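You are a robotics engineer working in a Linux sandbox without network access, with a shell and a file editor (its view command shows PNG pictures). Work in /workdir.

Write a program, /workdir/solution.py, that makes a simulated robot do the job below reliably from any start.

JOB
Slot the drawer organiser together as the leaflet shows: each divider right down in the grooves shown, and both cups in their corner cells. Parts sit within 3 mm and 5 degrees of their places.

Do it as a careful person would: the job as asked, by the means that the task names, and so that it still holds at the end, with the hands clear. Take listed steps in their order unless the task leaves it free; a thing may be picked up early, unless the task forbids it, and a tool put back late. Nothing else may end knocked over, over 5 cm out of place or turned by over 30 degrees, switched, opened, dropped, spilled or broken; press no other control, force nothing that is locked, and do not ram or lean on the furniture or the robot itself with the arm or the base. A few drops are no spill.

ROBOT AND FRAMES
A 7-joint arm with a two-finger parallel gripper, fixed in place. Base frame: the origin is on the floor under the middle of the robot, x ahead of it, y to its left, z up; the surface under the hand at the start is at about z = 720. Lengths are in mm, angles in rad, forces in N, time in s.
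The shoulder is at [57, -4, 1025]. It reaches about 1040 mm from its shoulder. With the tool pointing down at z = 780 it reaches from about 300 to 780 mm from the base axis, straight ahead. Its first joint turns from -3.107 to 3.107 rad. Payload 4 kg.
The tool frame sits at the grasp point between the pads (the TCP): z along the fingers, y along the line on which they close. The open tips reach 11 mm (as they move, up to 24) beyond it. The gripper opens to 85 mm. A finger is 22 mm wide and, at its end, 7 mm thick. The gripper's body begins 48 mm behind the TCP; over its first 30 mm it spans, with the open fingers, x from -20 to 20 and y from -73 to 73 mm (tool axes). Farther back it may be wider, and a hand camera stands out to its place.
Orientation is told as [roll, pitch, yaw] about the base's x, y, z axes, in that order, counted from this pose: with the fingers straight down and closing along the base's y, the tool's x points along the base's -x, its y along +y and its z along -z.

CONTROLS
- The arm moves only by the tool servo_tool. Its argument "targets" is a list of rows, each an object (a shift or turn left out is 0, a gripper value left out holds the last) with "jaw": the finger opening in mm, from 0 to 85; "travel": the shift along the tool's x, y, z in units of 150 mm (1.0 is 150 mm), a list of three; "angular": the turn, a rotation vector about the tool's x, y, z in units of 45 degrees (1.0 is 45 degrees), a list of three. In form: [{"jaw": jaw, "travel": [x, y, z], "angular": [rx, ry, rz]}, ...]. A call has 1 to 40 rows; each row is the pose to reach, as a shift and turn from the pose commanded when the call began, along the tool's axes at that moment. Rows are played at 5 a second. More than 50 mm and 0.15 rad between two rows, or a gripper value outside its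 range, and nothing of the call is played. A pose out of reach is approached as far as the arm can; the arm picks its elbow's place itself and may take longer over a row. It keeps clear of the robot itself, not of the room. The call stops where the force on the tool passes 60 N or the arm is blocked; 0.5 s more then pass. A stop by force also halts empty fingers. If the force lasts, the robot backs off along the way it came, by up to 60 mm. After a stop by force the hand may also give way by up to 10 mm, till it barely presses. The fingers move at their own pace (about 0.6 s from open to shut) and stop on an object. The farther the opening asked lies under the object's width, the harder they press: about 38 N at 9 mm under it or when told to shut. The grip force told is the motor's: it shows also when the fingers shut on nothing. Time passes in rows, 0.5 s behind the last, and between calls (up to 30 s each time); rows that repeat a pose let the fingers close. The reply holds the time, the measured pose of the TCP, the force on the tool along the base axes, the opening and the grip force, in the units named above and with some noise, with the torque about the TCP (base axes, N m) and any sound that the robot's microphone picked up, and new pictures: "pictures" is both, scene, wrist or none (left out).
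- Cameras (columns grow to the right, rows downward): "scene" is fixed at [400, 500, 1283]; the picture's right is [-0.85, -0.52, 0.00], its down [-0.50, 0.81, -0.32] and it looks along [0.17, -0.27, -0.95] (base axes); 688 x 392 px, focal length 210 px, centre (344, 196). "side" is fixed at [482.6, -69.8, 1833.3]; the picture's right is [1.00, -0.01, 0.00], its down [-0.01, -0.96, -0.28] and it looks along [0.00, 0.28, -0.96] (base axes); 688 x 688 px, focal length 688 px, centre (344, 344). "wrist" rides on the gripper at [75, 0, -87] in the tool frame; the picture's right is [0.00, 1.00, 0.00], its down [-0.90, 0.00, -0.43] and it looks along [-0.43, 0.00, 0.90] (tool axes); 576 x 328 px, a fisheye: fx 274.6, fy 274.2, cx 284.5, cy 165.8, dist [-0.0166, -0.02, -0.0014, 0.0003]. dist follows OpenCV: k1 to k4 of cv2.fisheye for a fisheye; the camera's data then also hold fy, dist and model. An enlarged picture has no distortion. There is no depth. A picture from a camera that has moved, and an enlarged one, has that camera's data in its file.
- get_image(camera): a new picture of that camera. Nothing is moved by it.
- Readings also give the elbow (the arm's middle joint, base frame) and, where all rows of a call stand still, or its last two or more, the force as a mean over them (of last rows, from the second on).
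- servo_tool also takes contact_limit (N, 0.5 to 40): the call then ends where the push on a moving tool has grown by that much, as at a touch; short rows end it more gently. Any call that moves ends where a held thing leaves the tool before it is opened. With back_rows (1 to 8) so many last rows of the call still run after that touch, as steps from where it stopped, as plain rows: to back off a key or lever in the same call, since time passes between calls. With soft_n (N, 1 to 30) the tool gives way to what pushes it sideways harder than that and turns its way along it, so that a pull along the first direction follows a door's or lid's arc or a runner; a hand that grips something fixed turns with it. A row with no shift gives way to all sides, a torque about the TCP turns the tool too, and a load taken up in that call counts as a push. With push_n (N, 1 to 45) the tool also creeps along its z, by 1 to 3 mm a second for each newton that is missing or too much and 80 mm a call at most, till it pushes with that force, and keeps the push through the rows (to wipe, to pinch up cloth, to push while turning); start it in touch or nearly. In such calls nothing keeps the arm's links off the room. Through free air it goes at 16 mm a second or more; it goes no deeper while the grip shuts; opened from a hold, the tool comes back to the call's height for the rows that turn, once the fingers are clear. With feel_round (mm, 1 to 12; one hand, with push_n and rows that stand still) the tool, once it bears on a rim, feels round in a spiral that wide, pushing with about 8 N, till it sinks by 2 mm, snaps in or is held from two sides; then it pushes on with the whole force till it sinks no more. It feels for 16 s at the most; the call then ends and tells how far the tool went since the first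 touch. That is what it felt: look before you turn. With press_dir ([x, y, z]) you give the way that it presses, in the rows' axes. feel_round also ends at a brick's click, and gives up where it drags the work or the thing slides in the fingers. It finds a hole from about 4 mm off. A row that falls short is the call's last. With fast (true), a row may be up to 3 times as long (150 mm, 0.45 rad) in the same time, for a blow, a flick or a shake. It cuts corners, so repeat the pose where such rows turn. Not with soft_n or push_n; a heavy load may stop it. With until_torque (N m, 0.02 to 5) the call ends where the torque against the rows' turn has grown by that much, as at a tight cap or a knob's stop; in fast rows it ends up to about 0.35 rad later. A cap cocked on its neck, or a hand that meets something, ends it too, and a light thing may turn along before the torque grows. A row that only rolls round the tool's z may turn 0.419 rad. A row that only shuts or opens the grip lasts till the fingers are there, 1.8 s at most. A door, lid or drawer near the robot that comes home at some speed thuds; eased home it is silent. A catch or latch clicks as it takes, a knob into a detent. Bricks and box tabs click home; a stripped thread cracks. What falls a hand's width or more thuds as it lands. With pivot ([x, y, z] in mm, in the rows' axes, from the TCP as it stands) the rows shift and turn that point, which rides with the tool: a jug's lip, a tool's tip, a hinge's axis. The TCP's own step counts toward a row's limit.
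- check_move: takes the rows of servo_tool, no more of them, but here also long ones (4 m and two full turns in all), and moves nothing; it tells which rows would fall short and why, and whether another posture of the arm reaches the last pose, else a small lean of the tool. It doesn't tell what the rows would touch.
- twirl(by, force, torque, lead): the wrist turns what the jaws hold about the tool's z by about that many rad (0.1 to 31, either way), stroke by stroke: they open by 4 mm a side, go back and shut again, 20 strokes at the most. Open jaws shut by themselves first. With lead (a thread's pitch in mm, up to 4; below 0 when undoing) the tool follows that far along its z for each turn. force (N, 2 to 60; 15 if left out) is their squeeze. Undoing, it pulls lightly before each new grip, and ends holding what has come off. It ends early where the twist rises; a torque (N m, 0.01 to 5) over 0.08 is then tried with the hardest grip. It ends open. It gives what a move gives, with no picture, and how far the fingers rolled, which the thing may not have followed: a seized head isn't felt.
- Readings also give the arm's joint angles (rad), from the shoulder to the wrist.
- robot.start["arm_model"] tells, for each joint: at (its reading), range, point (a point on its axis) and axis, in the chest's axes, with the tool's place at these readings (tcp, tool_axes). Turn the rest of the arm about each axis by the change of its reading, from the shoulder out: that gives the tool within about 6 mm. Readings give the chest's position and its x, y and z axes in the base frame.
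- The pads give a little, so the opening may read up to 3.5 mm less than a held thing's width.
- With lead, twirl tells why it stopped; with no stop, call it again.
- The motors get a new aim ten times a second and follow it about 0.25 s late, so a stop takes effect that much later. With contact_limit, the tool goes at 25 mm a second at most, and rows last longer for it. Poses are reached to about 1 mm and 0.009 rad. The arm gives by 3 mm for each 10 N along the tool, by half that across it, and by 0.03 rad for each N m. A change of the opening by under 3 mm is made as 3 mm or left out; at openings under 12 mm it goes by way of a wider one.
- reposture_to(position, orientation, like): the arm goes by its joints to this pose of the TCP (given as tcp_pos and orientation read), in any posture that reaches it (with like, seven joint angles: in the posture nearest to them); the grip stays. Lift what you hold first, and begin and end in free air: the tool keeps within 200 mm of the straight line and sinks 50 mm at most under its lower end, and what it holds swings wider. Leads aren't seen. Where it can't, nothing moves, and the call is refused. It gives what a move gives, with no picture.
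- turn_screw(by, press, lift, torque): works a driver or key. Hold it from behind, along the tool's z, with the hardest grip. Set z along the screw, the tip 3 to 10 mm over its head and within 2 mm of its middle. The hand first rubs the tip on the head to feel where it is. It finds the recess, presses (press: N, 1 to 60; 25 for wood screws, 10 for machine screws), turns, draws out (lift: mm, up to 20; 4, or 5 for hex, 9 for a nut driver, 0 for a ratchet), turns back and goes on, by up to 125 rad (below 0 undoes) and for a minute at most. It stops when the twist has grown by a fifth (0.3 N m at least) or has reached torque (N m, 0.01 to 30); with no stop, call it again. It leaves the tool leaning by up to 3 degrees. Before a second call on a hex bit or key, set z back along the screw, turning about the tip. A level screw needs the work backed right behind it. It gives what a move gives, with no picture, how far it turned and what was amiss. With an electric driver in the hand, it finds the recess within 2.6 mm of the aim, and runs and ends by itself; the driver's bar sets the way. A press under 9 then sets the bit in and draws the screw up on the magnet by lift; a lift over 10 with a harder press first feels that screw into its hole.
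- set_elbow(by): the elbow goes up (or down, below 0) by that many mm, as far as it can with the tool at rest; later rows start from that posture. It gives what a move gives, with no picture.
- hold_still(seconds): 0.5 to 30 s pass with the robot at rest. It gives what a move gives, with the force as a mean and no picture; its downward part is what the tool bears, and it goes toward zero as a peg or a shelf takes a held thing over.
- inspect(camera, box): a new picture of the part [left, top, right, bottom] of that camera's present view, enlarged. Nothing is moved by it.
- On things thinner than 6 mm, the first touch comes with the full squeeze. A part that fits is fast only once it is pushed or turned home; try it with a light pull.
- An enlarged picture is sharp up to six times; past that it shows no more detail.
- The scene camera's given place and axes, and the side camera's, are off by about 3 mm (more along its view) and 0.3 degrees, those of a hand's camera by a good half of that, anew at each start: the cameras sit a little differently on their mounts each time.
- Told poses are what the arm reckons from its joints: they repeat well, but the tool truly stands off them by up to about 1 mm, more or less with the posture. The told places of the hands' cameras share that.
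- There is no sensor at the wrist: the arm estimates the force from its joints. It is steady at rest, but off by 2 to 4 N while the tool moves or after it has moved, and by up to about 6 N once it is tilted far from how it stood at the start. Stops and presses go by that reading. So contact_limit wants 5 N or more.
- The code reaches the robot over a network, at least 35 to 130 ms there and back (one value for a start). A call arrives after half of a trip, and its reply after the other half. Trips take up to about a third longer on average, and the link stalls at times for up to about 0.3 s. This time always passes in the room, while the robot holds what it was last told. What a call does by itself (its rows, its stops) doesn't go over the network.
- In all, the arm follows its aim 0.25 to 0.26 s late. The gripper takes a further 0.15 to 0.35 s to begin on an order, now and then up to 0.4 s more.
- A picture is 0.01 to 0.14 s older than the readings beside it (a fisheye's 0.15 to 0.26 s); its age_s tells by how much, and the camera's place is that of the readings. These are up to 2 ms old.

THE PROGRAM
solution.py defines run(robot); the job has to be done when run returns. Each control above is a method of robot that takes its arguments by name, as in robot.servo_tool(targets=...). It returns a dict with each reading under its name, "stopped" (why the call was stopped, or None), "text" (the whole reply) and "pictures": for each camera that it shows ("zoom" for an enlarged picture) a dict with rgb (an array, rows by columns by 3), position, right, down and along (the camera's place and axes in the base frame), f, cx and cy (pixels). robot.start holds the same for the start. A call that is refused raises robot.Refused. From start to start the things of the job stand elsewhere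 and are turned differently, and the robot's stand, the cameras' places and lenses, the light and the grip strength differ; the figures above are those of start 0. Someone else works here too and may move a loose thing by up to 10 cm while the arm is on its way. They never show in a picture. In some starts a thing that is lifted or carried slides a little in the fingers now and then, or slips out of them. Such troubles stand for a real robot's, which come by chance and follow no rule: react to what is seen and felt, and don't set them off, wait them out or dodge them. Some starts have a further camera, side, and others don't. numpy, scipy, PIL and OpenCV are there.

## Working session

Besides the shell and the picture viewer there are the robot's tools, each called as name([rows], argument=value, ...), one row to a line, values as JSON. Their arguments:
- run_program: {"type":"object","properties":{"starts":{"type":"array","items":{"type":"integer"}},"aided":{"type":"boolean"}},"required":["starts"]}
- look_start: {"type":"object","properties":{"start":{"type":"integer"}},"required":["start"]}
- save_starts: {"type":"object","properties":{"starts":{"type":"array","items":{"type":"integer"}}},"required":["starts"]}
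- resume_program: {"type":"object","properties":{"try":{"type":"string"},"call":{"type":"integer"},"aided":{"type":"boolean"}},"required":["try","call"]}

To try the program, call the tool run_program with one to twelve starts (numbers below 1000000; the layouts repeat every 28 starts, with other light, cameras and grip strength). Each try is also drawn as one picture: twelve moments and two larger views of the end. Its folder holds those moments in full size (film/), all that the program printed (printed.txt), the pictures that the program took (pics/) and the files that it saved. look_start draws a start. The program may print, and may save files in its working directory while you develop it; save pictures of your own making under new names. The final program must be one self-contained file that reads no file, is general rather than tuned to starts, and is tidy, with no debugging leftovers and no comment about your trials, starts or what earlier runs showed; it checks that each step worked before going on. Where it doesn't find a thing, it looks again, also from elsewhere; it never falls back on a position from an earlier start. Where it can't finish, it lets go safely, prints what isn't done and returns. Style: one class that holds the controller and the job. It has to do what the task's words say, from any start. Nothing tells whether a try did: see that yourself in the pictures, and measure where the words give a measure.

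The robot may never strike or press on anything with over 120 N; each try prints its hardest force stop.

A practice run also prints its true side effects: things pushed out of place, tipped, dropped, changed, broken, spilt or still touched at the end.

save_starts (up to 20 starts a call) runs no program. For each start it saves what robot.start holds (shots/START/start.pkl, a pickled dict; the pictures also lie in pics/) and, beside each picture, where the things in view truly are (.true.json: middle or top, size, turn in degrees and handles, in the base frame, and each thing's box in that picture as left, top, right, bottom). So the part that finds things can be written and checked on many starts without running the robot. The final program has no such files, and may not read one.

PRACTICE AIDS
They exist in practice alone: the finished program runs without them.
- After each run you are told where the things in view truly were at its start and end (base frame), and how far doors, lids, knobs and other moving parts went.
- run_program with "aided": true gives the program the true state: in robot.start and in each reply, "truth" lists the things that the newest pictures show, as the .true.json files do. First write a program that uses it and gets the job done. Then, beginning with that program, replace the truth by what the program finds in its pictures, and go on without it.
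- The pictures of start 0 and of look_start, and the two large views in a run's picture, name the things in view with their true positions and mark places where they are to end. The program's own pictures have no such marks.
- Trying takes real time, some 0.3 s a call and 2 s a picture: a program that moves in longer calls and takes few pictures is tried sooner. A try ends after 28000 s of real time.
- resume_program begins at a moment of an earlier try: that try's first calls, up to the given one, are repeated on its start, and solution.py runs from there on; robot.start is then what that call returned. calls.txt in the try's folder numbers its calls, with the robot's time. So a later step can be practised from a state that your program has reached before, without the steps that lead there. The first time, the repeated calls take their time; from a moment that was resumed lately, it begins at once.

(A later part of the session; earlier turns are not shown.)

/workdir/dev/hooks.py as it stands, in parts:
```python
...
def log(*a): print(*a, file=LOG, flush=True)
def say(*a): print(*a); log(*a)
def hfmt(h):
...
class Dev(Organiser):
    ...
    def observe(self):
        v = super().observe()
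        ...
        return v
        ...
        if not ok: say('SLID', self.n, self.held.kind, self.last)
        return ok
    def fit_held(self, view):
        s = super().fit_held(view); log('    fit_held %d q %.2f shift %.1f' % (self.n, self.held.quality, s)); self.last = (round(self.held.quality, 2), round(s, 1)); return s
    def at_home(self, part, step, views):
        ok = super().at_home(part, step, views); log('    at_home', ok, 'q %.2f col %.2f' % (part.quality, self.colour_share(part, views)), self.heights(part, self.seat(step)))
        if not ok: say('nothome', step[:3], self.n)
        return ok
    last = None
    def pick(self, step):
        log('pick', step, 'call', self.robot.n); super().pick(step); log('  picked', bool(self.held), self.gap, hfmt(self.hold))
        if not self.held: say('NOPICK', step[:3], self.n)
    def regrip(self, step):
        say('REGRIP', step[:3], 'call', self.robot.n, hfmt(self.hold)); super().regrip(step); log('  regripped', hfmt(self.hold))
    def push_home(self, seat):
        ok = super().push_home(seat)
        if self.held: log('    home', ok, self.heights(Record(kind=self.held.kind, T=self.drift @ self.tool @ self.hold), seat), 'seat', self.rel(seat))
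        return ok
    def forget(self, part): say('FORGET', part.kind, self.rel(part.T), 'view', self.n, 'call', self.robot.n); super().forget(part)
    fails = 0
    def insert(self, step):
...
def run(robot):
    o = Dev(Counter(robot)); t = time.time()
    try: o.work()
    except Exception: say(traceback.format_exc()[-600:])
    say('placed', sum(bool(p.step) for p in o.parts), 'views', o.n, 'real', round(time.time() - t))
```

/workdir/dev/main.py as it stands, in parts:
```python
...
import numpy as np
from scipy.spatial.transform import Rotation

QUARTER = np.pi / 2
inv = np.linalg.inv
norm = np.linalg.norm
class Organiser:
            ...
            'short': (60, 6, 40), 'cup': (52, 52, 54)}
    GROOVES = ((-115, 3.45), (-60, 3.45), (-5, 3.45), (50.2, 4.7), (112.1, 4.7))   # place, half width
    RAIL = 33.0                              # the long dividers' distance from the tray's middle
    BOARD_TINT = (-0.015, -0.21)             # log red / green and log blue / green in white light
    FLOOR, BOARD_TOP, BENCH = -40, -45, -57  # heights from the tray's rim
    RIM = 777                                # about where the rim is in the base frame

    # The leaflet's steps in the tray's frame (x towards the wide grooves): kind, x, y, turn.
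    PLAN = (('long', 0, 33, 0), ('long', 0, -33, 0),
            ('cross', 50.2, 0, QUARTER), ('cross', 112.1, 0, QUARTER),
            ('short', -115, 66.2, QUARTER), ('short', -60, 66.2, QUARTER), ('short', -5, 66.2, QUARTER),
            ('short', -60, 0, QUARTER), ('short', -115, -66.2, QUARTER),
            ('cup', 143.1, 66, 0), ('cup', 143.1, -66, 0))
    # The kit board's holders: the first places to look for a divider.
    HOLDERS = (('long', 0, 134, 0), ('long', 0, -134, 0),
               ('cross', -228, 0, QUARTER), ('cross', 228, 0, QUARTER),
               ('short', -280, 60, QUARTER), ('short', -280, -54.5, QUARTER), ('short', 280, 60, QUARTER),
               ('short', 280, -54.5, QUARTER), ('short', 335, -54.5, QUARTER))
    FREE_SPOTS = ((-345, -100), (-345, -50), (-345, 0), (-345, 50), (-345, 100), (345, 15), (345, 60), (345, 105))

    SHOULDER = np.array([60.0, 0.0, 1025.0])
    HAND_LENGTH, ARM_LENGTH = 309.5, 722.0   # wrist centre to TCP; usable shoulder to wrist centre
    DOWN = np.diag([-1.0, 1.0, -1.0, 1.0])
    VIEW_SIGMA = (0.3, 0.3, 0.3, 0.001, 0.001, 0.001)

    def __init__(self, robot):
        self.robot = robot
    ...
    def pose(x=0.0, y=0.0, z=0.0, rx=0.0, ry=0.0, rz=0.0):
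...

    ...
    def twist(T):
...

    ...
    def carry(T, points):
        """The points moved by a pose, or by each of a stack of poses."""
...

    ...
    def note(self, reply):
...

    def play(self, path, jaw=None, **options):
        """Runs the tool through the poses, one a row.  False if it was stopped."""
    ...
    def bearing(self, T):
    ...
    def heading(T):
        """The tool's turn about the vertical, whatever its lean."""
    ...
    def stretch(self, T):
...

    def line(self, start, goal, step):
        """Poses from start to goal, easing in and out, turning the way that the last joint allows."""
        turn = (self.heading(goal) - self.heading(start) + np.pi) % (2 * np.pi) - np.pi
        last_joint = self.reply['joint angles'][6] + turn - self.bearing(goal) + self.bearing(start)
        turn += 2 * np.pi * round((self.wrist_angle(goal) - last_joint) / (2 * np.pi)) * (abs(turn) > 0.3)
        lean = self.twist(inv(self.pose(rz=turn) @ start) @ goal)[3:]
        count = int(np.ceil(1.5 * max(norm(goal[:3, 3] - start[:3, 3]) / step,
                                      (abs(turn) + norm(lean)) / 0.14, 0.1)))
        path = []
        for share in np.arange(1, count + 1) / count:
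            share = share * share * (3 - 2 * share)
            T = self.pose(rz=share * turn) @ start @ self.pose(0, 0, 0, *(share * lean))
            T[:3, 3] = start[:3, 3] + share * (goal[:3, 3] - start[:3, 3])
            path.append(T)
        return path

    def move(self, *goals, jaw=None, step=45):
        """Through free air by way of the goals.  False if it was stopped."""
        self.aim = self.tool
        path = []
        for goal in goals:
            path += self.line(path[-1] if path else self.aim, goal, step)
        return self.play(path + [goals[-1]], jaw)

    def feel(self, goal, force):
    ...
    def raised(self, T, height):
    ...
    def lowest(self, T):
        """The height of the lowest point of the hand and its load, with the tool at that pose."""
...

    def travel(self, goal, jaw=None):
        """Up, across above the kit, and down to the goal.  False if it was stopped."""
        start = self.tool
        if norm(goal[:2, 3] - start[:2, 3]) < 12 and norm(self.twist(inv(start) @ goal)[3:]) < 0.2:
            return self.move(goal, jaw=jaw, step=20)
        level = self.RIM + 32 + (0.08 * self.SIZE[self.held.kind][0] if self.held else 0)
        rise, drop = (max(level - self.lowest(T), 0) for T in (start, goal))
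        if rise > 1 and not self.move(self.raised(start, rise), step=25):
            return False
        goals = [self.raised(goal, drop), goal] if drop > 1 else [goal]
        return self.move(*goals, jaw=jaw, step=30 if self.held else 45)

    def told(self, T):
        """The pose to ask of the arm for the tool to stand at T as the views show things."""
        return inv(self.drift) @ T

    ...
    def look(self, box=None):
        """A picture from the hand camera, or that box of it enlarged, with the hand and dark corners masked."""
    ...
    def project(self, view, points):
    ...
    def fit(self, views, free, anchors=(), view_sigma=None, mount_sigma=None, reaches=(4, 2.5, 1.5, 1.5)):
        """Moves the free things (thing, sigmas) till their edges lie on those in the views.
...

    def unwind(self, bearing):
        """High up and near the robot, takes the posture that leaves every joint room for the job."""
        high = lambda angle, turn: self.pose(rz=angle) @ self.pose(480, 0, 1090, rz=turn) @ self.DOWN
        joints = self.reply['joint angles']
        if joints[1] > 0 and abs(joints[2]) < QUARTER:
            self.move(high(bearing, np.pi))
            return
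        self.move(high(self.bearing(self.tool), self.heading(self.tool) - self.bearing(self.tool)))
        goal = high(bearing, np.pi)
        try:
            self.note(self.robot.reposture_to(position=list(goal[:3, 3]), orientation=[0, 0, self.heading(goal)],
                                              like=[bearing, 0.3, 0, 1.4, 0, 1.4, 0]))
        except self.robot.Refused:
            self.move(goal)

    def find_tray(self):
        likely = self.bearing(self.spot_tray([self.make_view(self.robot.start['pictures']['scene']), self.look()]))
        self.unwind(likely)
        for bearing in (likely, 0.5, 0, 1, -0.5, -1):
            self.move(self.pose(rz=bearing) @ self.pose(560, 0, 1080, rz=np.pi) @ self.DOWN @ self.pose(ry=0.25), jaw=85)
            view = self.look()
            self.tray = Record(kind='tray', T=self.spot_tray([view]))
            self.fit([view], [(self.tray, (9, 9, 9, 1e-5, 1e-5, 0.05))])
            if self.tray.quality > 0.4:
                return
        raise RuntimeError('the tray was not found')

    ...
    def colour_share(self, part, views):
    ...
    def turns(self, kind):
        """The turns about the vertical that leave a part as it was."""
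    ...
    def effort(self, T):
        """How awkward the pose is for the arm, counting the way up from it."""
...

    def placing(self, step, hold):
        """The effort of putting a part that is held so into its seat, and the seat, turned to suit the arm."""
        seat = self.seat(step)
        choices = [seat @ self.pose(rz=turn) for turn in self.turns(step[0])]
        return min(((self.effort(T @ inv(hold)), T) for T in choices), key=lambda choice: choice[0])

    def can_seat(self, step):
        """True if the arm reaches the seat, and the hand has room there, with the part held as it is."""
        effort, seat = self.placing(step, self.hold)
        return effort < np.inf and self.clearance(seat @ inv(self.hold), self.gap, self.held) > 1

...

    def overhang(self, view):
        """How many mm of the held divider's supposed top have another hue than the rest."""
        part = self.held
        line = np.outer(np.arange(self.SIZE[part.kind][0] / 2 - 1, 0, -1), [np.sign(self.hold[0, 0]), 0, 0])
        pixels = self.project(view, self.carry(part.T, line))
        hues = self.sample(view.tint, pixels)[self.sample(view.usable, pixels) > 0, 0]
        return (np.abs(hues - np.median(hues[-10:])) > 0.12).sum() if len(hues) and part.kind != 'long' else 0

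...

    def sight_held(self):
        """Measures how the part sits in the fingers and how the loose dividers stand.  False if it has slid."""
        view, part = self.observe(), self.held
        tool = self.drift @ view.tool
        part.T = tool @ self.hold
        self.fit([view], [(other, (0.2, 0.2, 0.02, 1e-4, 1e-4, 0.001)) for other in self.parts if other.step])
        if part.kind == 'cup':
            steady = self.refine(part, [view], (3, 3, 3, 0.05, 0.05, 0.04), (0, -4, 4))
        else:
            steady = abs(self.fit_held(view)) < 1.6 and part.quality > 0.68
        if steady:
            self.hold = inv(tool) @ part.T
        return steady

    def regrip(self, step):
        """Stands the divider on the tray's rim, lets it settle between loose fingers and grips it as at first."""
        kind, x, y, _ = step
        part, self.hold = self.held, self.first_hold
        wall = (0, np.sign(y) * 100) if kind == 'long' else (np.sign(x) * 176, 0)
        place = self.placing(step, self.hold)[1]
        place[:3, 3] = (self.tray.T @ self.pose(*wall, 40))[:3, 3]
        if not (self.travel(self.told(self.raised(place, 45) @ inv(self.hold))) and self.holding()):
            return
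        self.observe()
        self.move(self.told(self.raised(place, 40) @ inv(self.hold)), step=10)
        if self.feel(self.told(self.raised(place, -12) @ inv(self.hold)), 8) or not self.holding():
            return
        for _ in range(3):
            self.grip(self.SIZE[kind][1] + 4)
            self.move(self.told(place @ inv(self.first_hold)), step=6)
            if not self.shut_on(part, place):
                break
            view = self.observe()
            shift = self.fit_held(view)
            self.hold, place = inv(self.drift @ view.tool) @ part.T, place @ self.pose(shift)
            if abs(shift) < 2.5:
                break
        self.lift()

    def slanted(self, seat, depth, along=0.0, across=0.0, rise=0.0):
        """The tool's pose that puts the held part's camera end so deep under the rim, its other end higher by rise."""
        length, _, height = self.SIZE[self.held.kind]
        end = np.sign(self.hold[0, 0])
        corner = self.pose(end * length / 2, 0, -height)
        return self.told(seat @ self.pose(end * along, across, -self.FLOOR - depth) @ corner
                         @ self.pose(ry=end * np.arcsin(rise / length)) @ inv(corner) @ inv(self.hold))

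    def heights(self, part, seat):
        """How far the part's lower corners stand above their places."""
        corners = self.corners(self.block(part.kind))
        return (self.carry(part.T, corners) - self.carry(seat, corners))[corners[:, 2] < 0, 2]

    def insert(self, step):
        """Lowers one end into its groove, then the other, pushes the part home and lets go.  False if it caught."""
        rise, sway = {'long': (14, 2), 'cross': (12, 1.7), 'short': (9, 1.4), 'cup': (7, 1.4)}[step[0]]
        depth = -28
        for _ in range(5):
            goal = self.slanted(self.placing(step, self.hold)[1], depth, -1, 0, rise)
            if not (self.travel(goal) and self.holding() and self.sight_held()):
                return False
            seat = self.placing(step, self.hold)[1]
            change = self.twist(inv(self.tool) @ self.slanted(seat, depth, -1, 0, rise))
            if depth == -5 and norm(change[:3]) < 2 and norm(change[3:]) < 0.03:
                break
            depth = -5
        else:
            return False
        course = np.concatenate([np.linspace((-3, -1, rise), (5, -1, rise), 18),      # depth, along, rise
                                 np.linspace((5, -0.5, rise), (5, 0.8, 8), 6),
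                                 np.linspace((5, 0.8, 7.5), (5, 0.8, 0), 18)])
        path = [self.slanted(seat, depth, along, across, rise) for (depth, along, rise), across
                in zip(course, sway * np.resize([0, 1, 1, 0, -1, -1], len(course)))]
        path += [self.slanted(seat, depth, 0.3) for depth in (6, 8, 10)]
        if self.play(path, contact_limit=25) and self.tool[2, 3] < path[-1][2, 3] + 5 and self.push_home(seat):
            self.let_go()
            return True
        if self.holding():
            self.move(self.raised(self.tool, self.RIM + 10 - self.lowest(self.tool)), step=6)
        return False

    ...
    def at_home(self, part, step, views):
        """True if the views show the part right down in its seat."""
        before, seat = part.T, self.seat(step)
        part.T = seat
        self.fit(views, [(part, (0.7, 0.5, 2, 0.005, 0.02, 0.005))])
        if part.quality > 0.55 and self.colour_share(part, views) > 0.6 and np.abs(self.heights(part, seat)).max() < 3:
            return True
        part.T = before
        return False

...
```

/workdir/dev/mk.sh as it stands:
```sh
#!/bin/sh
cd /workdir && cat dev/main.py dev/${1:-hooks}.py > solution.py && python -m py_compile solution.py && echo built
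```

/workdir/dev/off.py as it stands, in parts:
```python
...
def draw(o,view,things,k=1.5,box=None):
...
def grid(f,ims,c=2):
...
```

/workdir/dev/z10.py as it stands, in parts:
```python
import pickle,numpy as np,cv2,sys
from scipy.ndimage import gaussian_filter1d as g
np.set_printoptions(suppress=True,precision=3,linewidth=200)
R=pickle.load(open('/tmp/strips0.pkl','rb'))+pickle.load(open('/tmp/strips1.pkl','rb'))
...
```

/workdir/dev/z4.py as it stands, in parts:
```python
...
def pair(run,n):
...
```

View /workdir/v/a.png

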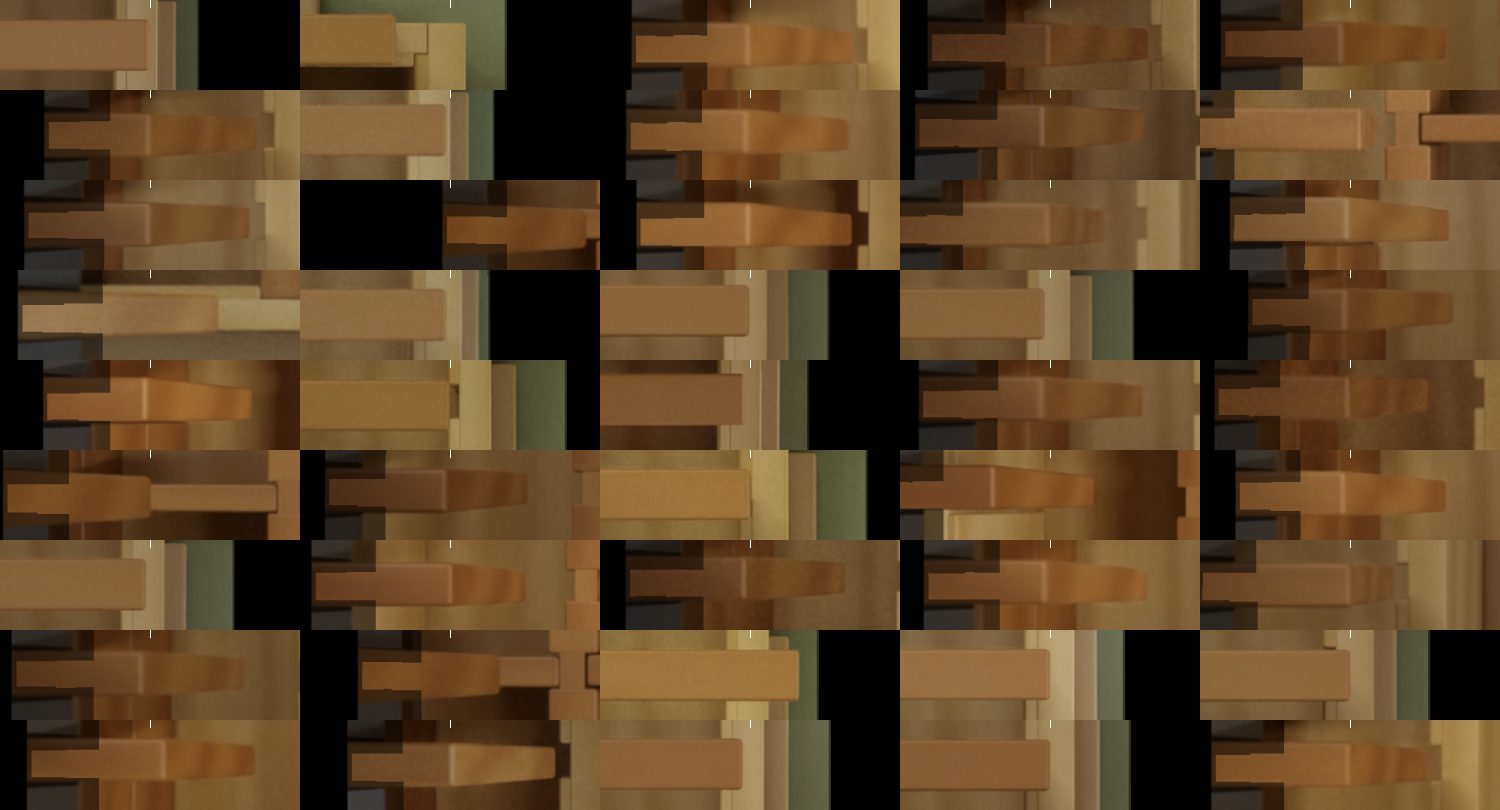

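```bash
cd /workdir; cat > dev/ed.py <<'E'
class Ed:
    def __init__(e,f='dev/main.py'): e.f=f; e.s=open(f).read()
    def sub(e,a,b,new):
        i=e.s.index(a); j=e.s.index(b,i); e.s=e.s[:i]+new+e.s[j:]
    def rep(e,a,b):
        assert e.s.count(a)==1,(a,e.s.count(a)); e.s=e.s.replace(a,b)
    def save(e): open(e.f,'w').write(e.s)
E
cat > /tmp/ed.py <<'E'
import sys; sys.path.insert(0,'dev')
from ed import Ed
e=Ed()
e.rep("PLAN = (('long', 0, 33, 0), ('long', 0, -33, 0),","PLAN = (('long', 0, -33, 0), ('long', 0, 33, 0),")
e.rep("""    FREE_SPOTS =""","""    # Going in, how far a part's second end trails the first, and how far the part sways to find its grooves.
    ENTRY = {'long': (14, 2), 'cross': (12, 1.7), 'short': (9, 1.4), 'cup': (7, 1.4)}
    FREE_SPOTS =""")
e.rep("""        return self.play(path + [goals[-1]], jaw)
""","""        return self.play([self.within_reach(T) for T in path + [goals[-1]]], jaw)
""")
e.rep("""    def line(self, start""","""    def within_reach(self, T):
        \"\"\"The pose, drawn towards the robot as far as it would straighten the elbow.\"\"\"
        arm = (T[:3, 3] - self.HAND_LENGTH * T[:3, 2] - self.SHOULDER)[:2]
        return self.pose(*(-arm / norm(arm) * max(self.stretch(T) - self.ARM_LENGTH - 6, 0))) @ T

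    def line(self, start""")
e.sub("    def travel(self","    def told(",'''    def twisted(self):
        """True in a posture that leaves some joint too little room for the job."""
        _, shoulder, upper_arm, _, forearm, wrist, _ = self.reply['joint angles']
        return min(shoulder, wrist) < 0 or max(abs(upper_arm), abs(forearm)) > QUARTER

    def unwind(self, bearing):
        """High up and near the robot, takes the posture that suits the job."""
        high = lambda angle, turn: self.pose(rz=angle) @ self.pose(480, 0, 1090, rz=turn) @ self.DOWN
        goal = high(bearing, np.pi)
        if self.twisted():
            self.move(high(self.bearing(self.tool), self.heading(self.tool) - self.bearing(self.tool)))
        if self.twisted():
            try:
                self.note(self.robot.reposture_to(position=list(goal[:3, 3]), orientation=[0, 0, self.heading(goal)],
                                                  like=[bearing, 0.3, 0, 1.4, 0, 1.4, 0]))
            except self.robot.Refused:
                pass
        self.move(goal)

    def travel(self, goal, jaw=None):
        """Up, across above the kit, and down to the goal.  False if it was stopped."""
        start = self.tool
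        if norm(goal[:2, 3] - start[:2, 3]) < 12 and norm(self.twist(inv(start) @ goal)[3:]) < 0.2:
            return self.move(goal, jaw=jaw, step=20)
        level = self.RIM + 32 + (0.08 * self.SIZE[self.held.kind][0] if self.held else 0)
        rise, drop = (max(level - self.lowest(T), 0) for T in (start, goal))
        if rise > 1 and not self.move(self.raised(start, rise), step=25):
            return False
        if self.twisted() and goal[2, 2] < -0.8:
            self.unwind(self.bearing(goal))
        goals = [self.raised(goal, drop), goal] if drop > 1 else [goal]
        return self.move(*goals, jaw=jaw, step=30 if self.held else 45)

''')
i=e.s.rindex("    def unwind(self, bearing):"); j=e.s.index("    def find_tray(",i); e.s=e.s[:i]+e.s[j:]
e.sub("    def placing(self","    def can_seat(",'''    def entering(self, kind, hold, seat, depth, along=0.0, across=0.0, rise=0.0):
        """The tool's pose that puts a part's camera end so deep under the rim, its other end higher by rise."""
        length, _, height = self.SIZE[kind]
        end = np.sign(hold[0, 0])
        corner = self.pose(end * length / 2, 0, -height)
        return (seat @ self.pose(end * along, across, -self.FLOOR - depth) @ corner
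                @ self.pose(ry=end * np.arcsin(rise / length)) @ inv(corner) @ inv(hold))

    def placing(self, step, hold):
        """The effort of putting a part that is held so into its seat, and the seat, turned to suit the arm."""
        kind, seat, choices = step[0], self.seat(step), []
        for turn in self.turns(kind):
            T = seat @ self.pose(rz=turn)
            slanted = self.entering(kind, hold, T, 10, rise=self.ENTRY[kind][0])
            choices.append((max(self.effort(T @ inv(hold)), self.effort(slanted)), T))
        return min(choices, key=lambda choice: choice[0])

''')
e.sub("    def slanted(self","    def heights(",'''    def slanted(self, *place):
        return self.told(self.entering(self.held.kind, self.hold, *place))

''')
e.rep("""{'long': (14, 2), 'cross': (12, 1.7), 'short': (9, 1.4), 'cup': (7, 1.4)}[step[0]]""","self.ENTRY[step[0]]")
e.sub("    def overhang(self","    def sight_held(",'''    def top_end(self, view, part):
        """How far the part's top, going out from the fingers, ends from where it should: at its first sharp step."""
        end, shifts = np.sign(self.hold[0, 0]), np.arange(-17, 15, 0.1)
        strip = np.stack(np.meshgrid(end * (self.SIZE[part.kind][0] / 2 + shifts), np.linspace(-1.5, 1.5, 31), 0), axis=-1)
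        pixels = self.project(view, self.carry(part.T, strip[:, :, 0])).astype(np.float32)
        profile = np.log(cv2.remap(view.sharp, pixels, None, cv2.INTER_LINEAR, borderMode=cv2.BORDER_REPLICATE).mean(0) + 10)
        step = norm(gaussian_filter1d(profile, 1.5, 0, order=1) - gaussian_filter1d(profile, 6, 0, order=1), axis=1)
        first = np.argmax(np.r_[step[:-1] > 0.028, True])
        return end * shifts[first + step[first:first + 10].argmax()]

    def fit_held(self, view):
        """Fits the held divider's top in an enlarged picture, and gives its shift along its length.

        The top tells height and pitch poorly, so these stay: a change in them shows as a shift or a poor fit."""
        part, close = self.held, self.look([179, 0, 389, 210])
        close.T = view.T
        part.T = start = self.drift @ view.tool @ self.hold
        fits = []
        for shift in range(-14, 15, 2) if part.kind == 'long' else [self.top_end(close, part)]:
            part.T = start @ self.pose(shift)
            self.fit([close], [(part, (1, 0.7, 1e-3, 1e-5, 1e-5, 0.003))], reaches=(3, 2, 1.5, 1.5))
            fits.append((part.quality, part.T))
        part.quality, part.T = max(fits, key=lambda fit: fit[0])
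        return (inv(start) @ part.T)[0, 3]

''')
e.rep("from scipy.spatial","from scipy.ndimage import gaussian_filter1d\nfrom scipy.spatial")
e.rep("abs(self.fit_held(view)) < 1.6 and part.quality > 0.68","abs(self.fit_held(view)) < 1.7 and part.quality > 0.62")
e.save()
E
python /tmp/ed.py; export OMP_NUM_THREADS=1 OPENBLAS_NUM_THREADS=1; cat > dev/z7.py <<'E'
from z4 import *
for run in sys.argv[1:]:
    N=len(glob.glob(f'runs/{run}/v*.pkl')); out=[]
    for n in range(8,N+1):
        d=rec(run,n)
        if not d['box']: continue
        o,v,z,d=pair(run,n); p=o.held; c=o.fit_held(v)*np.sign(o.hold[0,0])
        out.append('%d%s %.0f%+.1f'%(n,p.kind[0],p.quality*100,c))
    print(run,' '.join(out))
E
(python dev/z7.py 016_start152 016_start151 016_start144 > /tmp/a.txt &  python dev/z7.py 016_start147 014_start128 016_start143 > /tmp/b.txt; wait); cat /tmp/a.txt /tmp/b.txt
```

```text
016_start152 10l 99-0.5 12l 96-0.0 16l 97-0.3 18l 92-0.0 22c 86-0.1 24c 91-0.0 28c 86-0.1 30c 90-0.0 33c 84+0.0 35c 86+2.9 38c 74-0.3 40c 92+0.0 43c 82-0.1 45c 50+2.2 47c 89+5.4 49c 95+6.6 52c 75+5.9 54c 68-4.4 56c 64+0.7 58c 94+4.2 61c 63+0.6 63c 79+4.4 65c 70-4.1 67c 98-0.1 69c 94+0.3 72c 60-7.2 74c 60-0.1 76c 92-0.0 78c 91-0.0 81c 52-0.3 83c 89+14.9 85c 83+14.9 87c 99+14.6
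016_start151 10l 82-0.7 12l 84+0.0 16l 82-0.4 18l 81+0.4 22c 63+0.7 24c 89+0.0 28c 71-0.2 31c 93-0.1 33c 79+0.5 35c 100+0.0 39s 100-0.6 41s 100+0.5 45s 98-0.0 47s 100-0.0 51s 100-0.8 53s 100-0.0 57s 100-0.6 59s 98+0.0 63s 93+0.4 65s 95+0.0
016_start144 10l 95-0.8 12l 92-0.0 16l 86-0.4 18l 84-0.6 22c 87+0.2 24c 91+0.0 28c 85-0.5 30c 89+0.0 34s 100-0.8 36s 100-0.0 39s 100+0.4 41s 70+2.1 43s 75+2.2 47s 99-0.9 49s 100-0.0 53s 99-0.9 55s 100+0.0 59s 99-0.3 61s 100-0.0 65s 100-0.9 67s 100-0.0
016_start147 10l 93-0.7 12l 89-0.0 16l 83+0.3 18l 77-0.0 22c 92-1.2 24c 89+0.0 28c 94-1.1 30c 89-0.5 34s 100-1.0 36s 100-0.0 40s 100-0.5 42s 99+0.0 46s 100+0.0 48s 100+0.0 51s 80-0.0 53s 100+0.4 55s 100+0.0 59s 92-0.8 61s 90-0.5 65s 100+1.7 68s 44+0.2 70s 92-14.1 72s 39+0.7 74s 86-7.4 77s 38+1.0 79s 93-12.7 81s 38-0.3 83s 100-7.4 86s 33-0.4 88s 62-12.8 90s 100-10.8 93s 100-14.0 95s 38+1.4 97s 26+15.1 99s 100+0.4 101s 100+0.0
014_start128 10l 86-0.9 12l 78-0.0 16l 97-0.6 18l 93-11.0 20l 60-11.7 22l 100-12.9 24l 98-0.0 29c 87+0.1 31c 84+0.0 37c 91+0.8 39c 97-0.0 43s 100-0.2 45s 100-0.0 49s 49+8.7 51s 54+3.9 53s 95+0.8 55s 100-1.5 57s 100-0.0 61s 99+0.2 63s 100-0.0 67s 96+1.2 69s 97+0.0 73s 100-0.3 75s 100-0.0
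016_start143 10l 91-0.6 12l 87+0.0 16l 83-0.1 18l 81-0.0 22c 86-0.4 24c 89+0.0 28c 89-0.7 30c 88-1.7 33c 84-1.1 35c 87-0.5 37c 89-1.5 41s 92-1.4 43s 92-0.6 47s 99-0.7 49s 99-0.0 53s 100-0.3 55s 100-0.0 59s 100-1.3 61s 97+0.0 65s 92-0.7 67s 100-0.0
```

```bash
cd /workdir; export OMP_NUM_THREADS=1 OPENBLAS_NUM_THREADS=1; cat > dev/z11.py <<'E'
from z4 import *
run=sys.argv[1]; ims=[]
for n in map(int,sys.argv[2:]):
    o,v,z,d=pair(run,n); p=o.held; c=o.fit_held(v); im=draw(o,z,[p],1)[:,170:410].copy(); cv2.putText(im,'%d %.2f'%(n,p.quality),(3,14),0,.5,(255,255,255)); ims.append(im)
grid('v/a.png',ims,min(len(ims),6))
E
python dev/z11.py 016_start147 61 65 68 72 51 99
```

```text
(no output)
```

View /workdir/v/a.png

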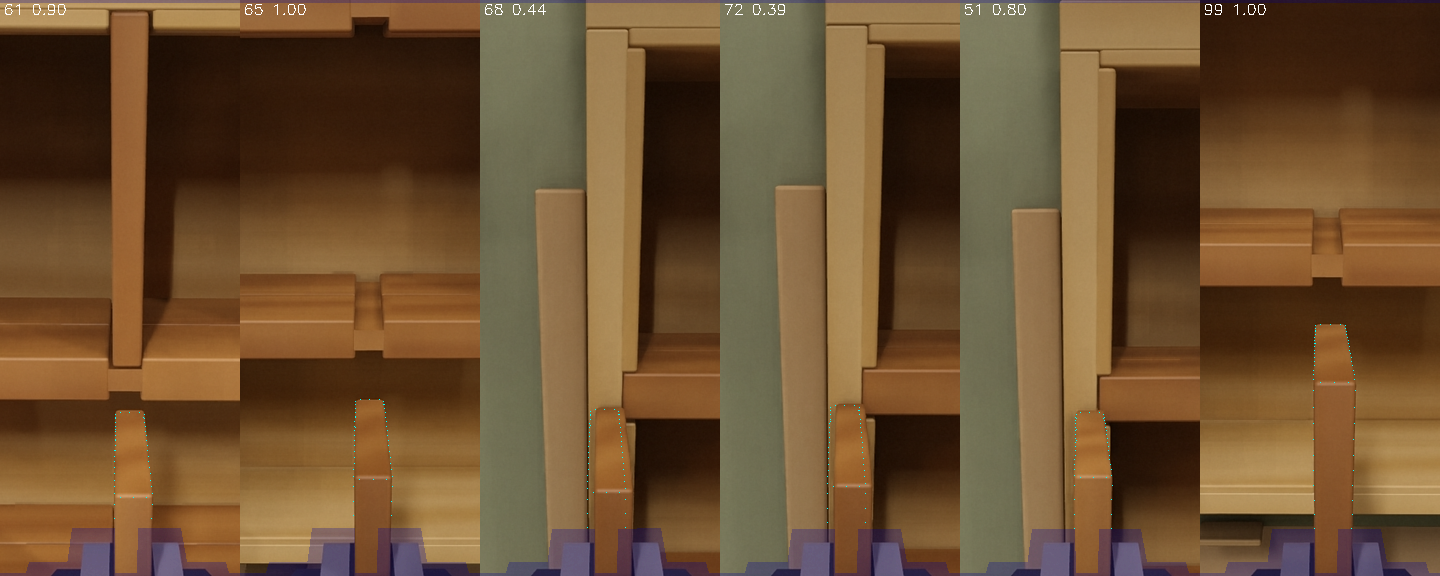

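```bash
cd /workdir; cat > /tmp/ed.py <<'E'
import sys; sys.path.insert(0,'dev')
from ed import Ed
e=Ed()
e.rep("""            view = self.observe()
            shift = self.fit_held(view)
            self.hold, place = inv(self.drift @ view.tool) @ part.T, place @ self.pose(shift)
            if abs(shift) < 2.5:
""","""            shift = self.fit_held(self.observe())
            self.hold, place = self.hold @ self.pose(shift), place @ self.pose(shift)
            if abs(shift) < 2.5:
""")
e.rep("part.quality > 0.62","part.quality > 0.52")
e.rep("if part.quality > 0.55 and self.colour_share(part, views) > 0.6","if part.quality > 0.5 and self.colour_share(part, views) > 0.6")
e.save()
h=Ed('dev/hooks.py')
h.rep("self.last = (round(self.held.quality, 2), round(s, 1))","self.last = '%.2f %.1f' % (self.held.quality, s)")
h.rep("say(traceback.format_exc()[-600:])","say(*traceback.format_exc().strip().split('\\n')[-1:]); log(traceback.format_exc())")
h.rep("say('REGRIP', step[:3], 'call', self.robot.n, hfmt(self.hold))","log('REGRIP', step[:3], 'call', self.robot.n, hfmt(self.hold))")
h.rep("    last = None\n","    last = None\n    def unwind(self, b):\n        if self.tray: say('UNWIND', self.robot.n, np.round(self.reply['joint angles'], 1))\n        super().unwind(b)\n")
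h.rep("if not ok: say('nothome', step[:3], self.n)","if not ok and len(views) > 1: say('nothome', step[:3], self.n)")
h.save()
E
python /tmp/ed.py && sh dev/mk.sh
```

```text
built
```

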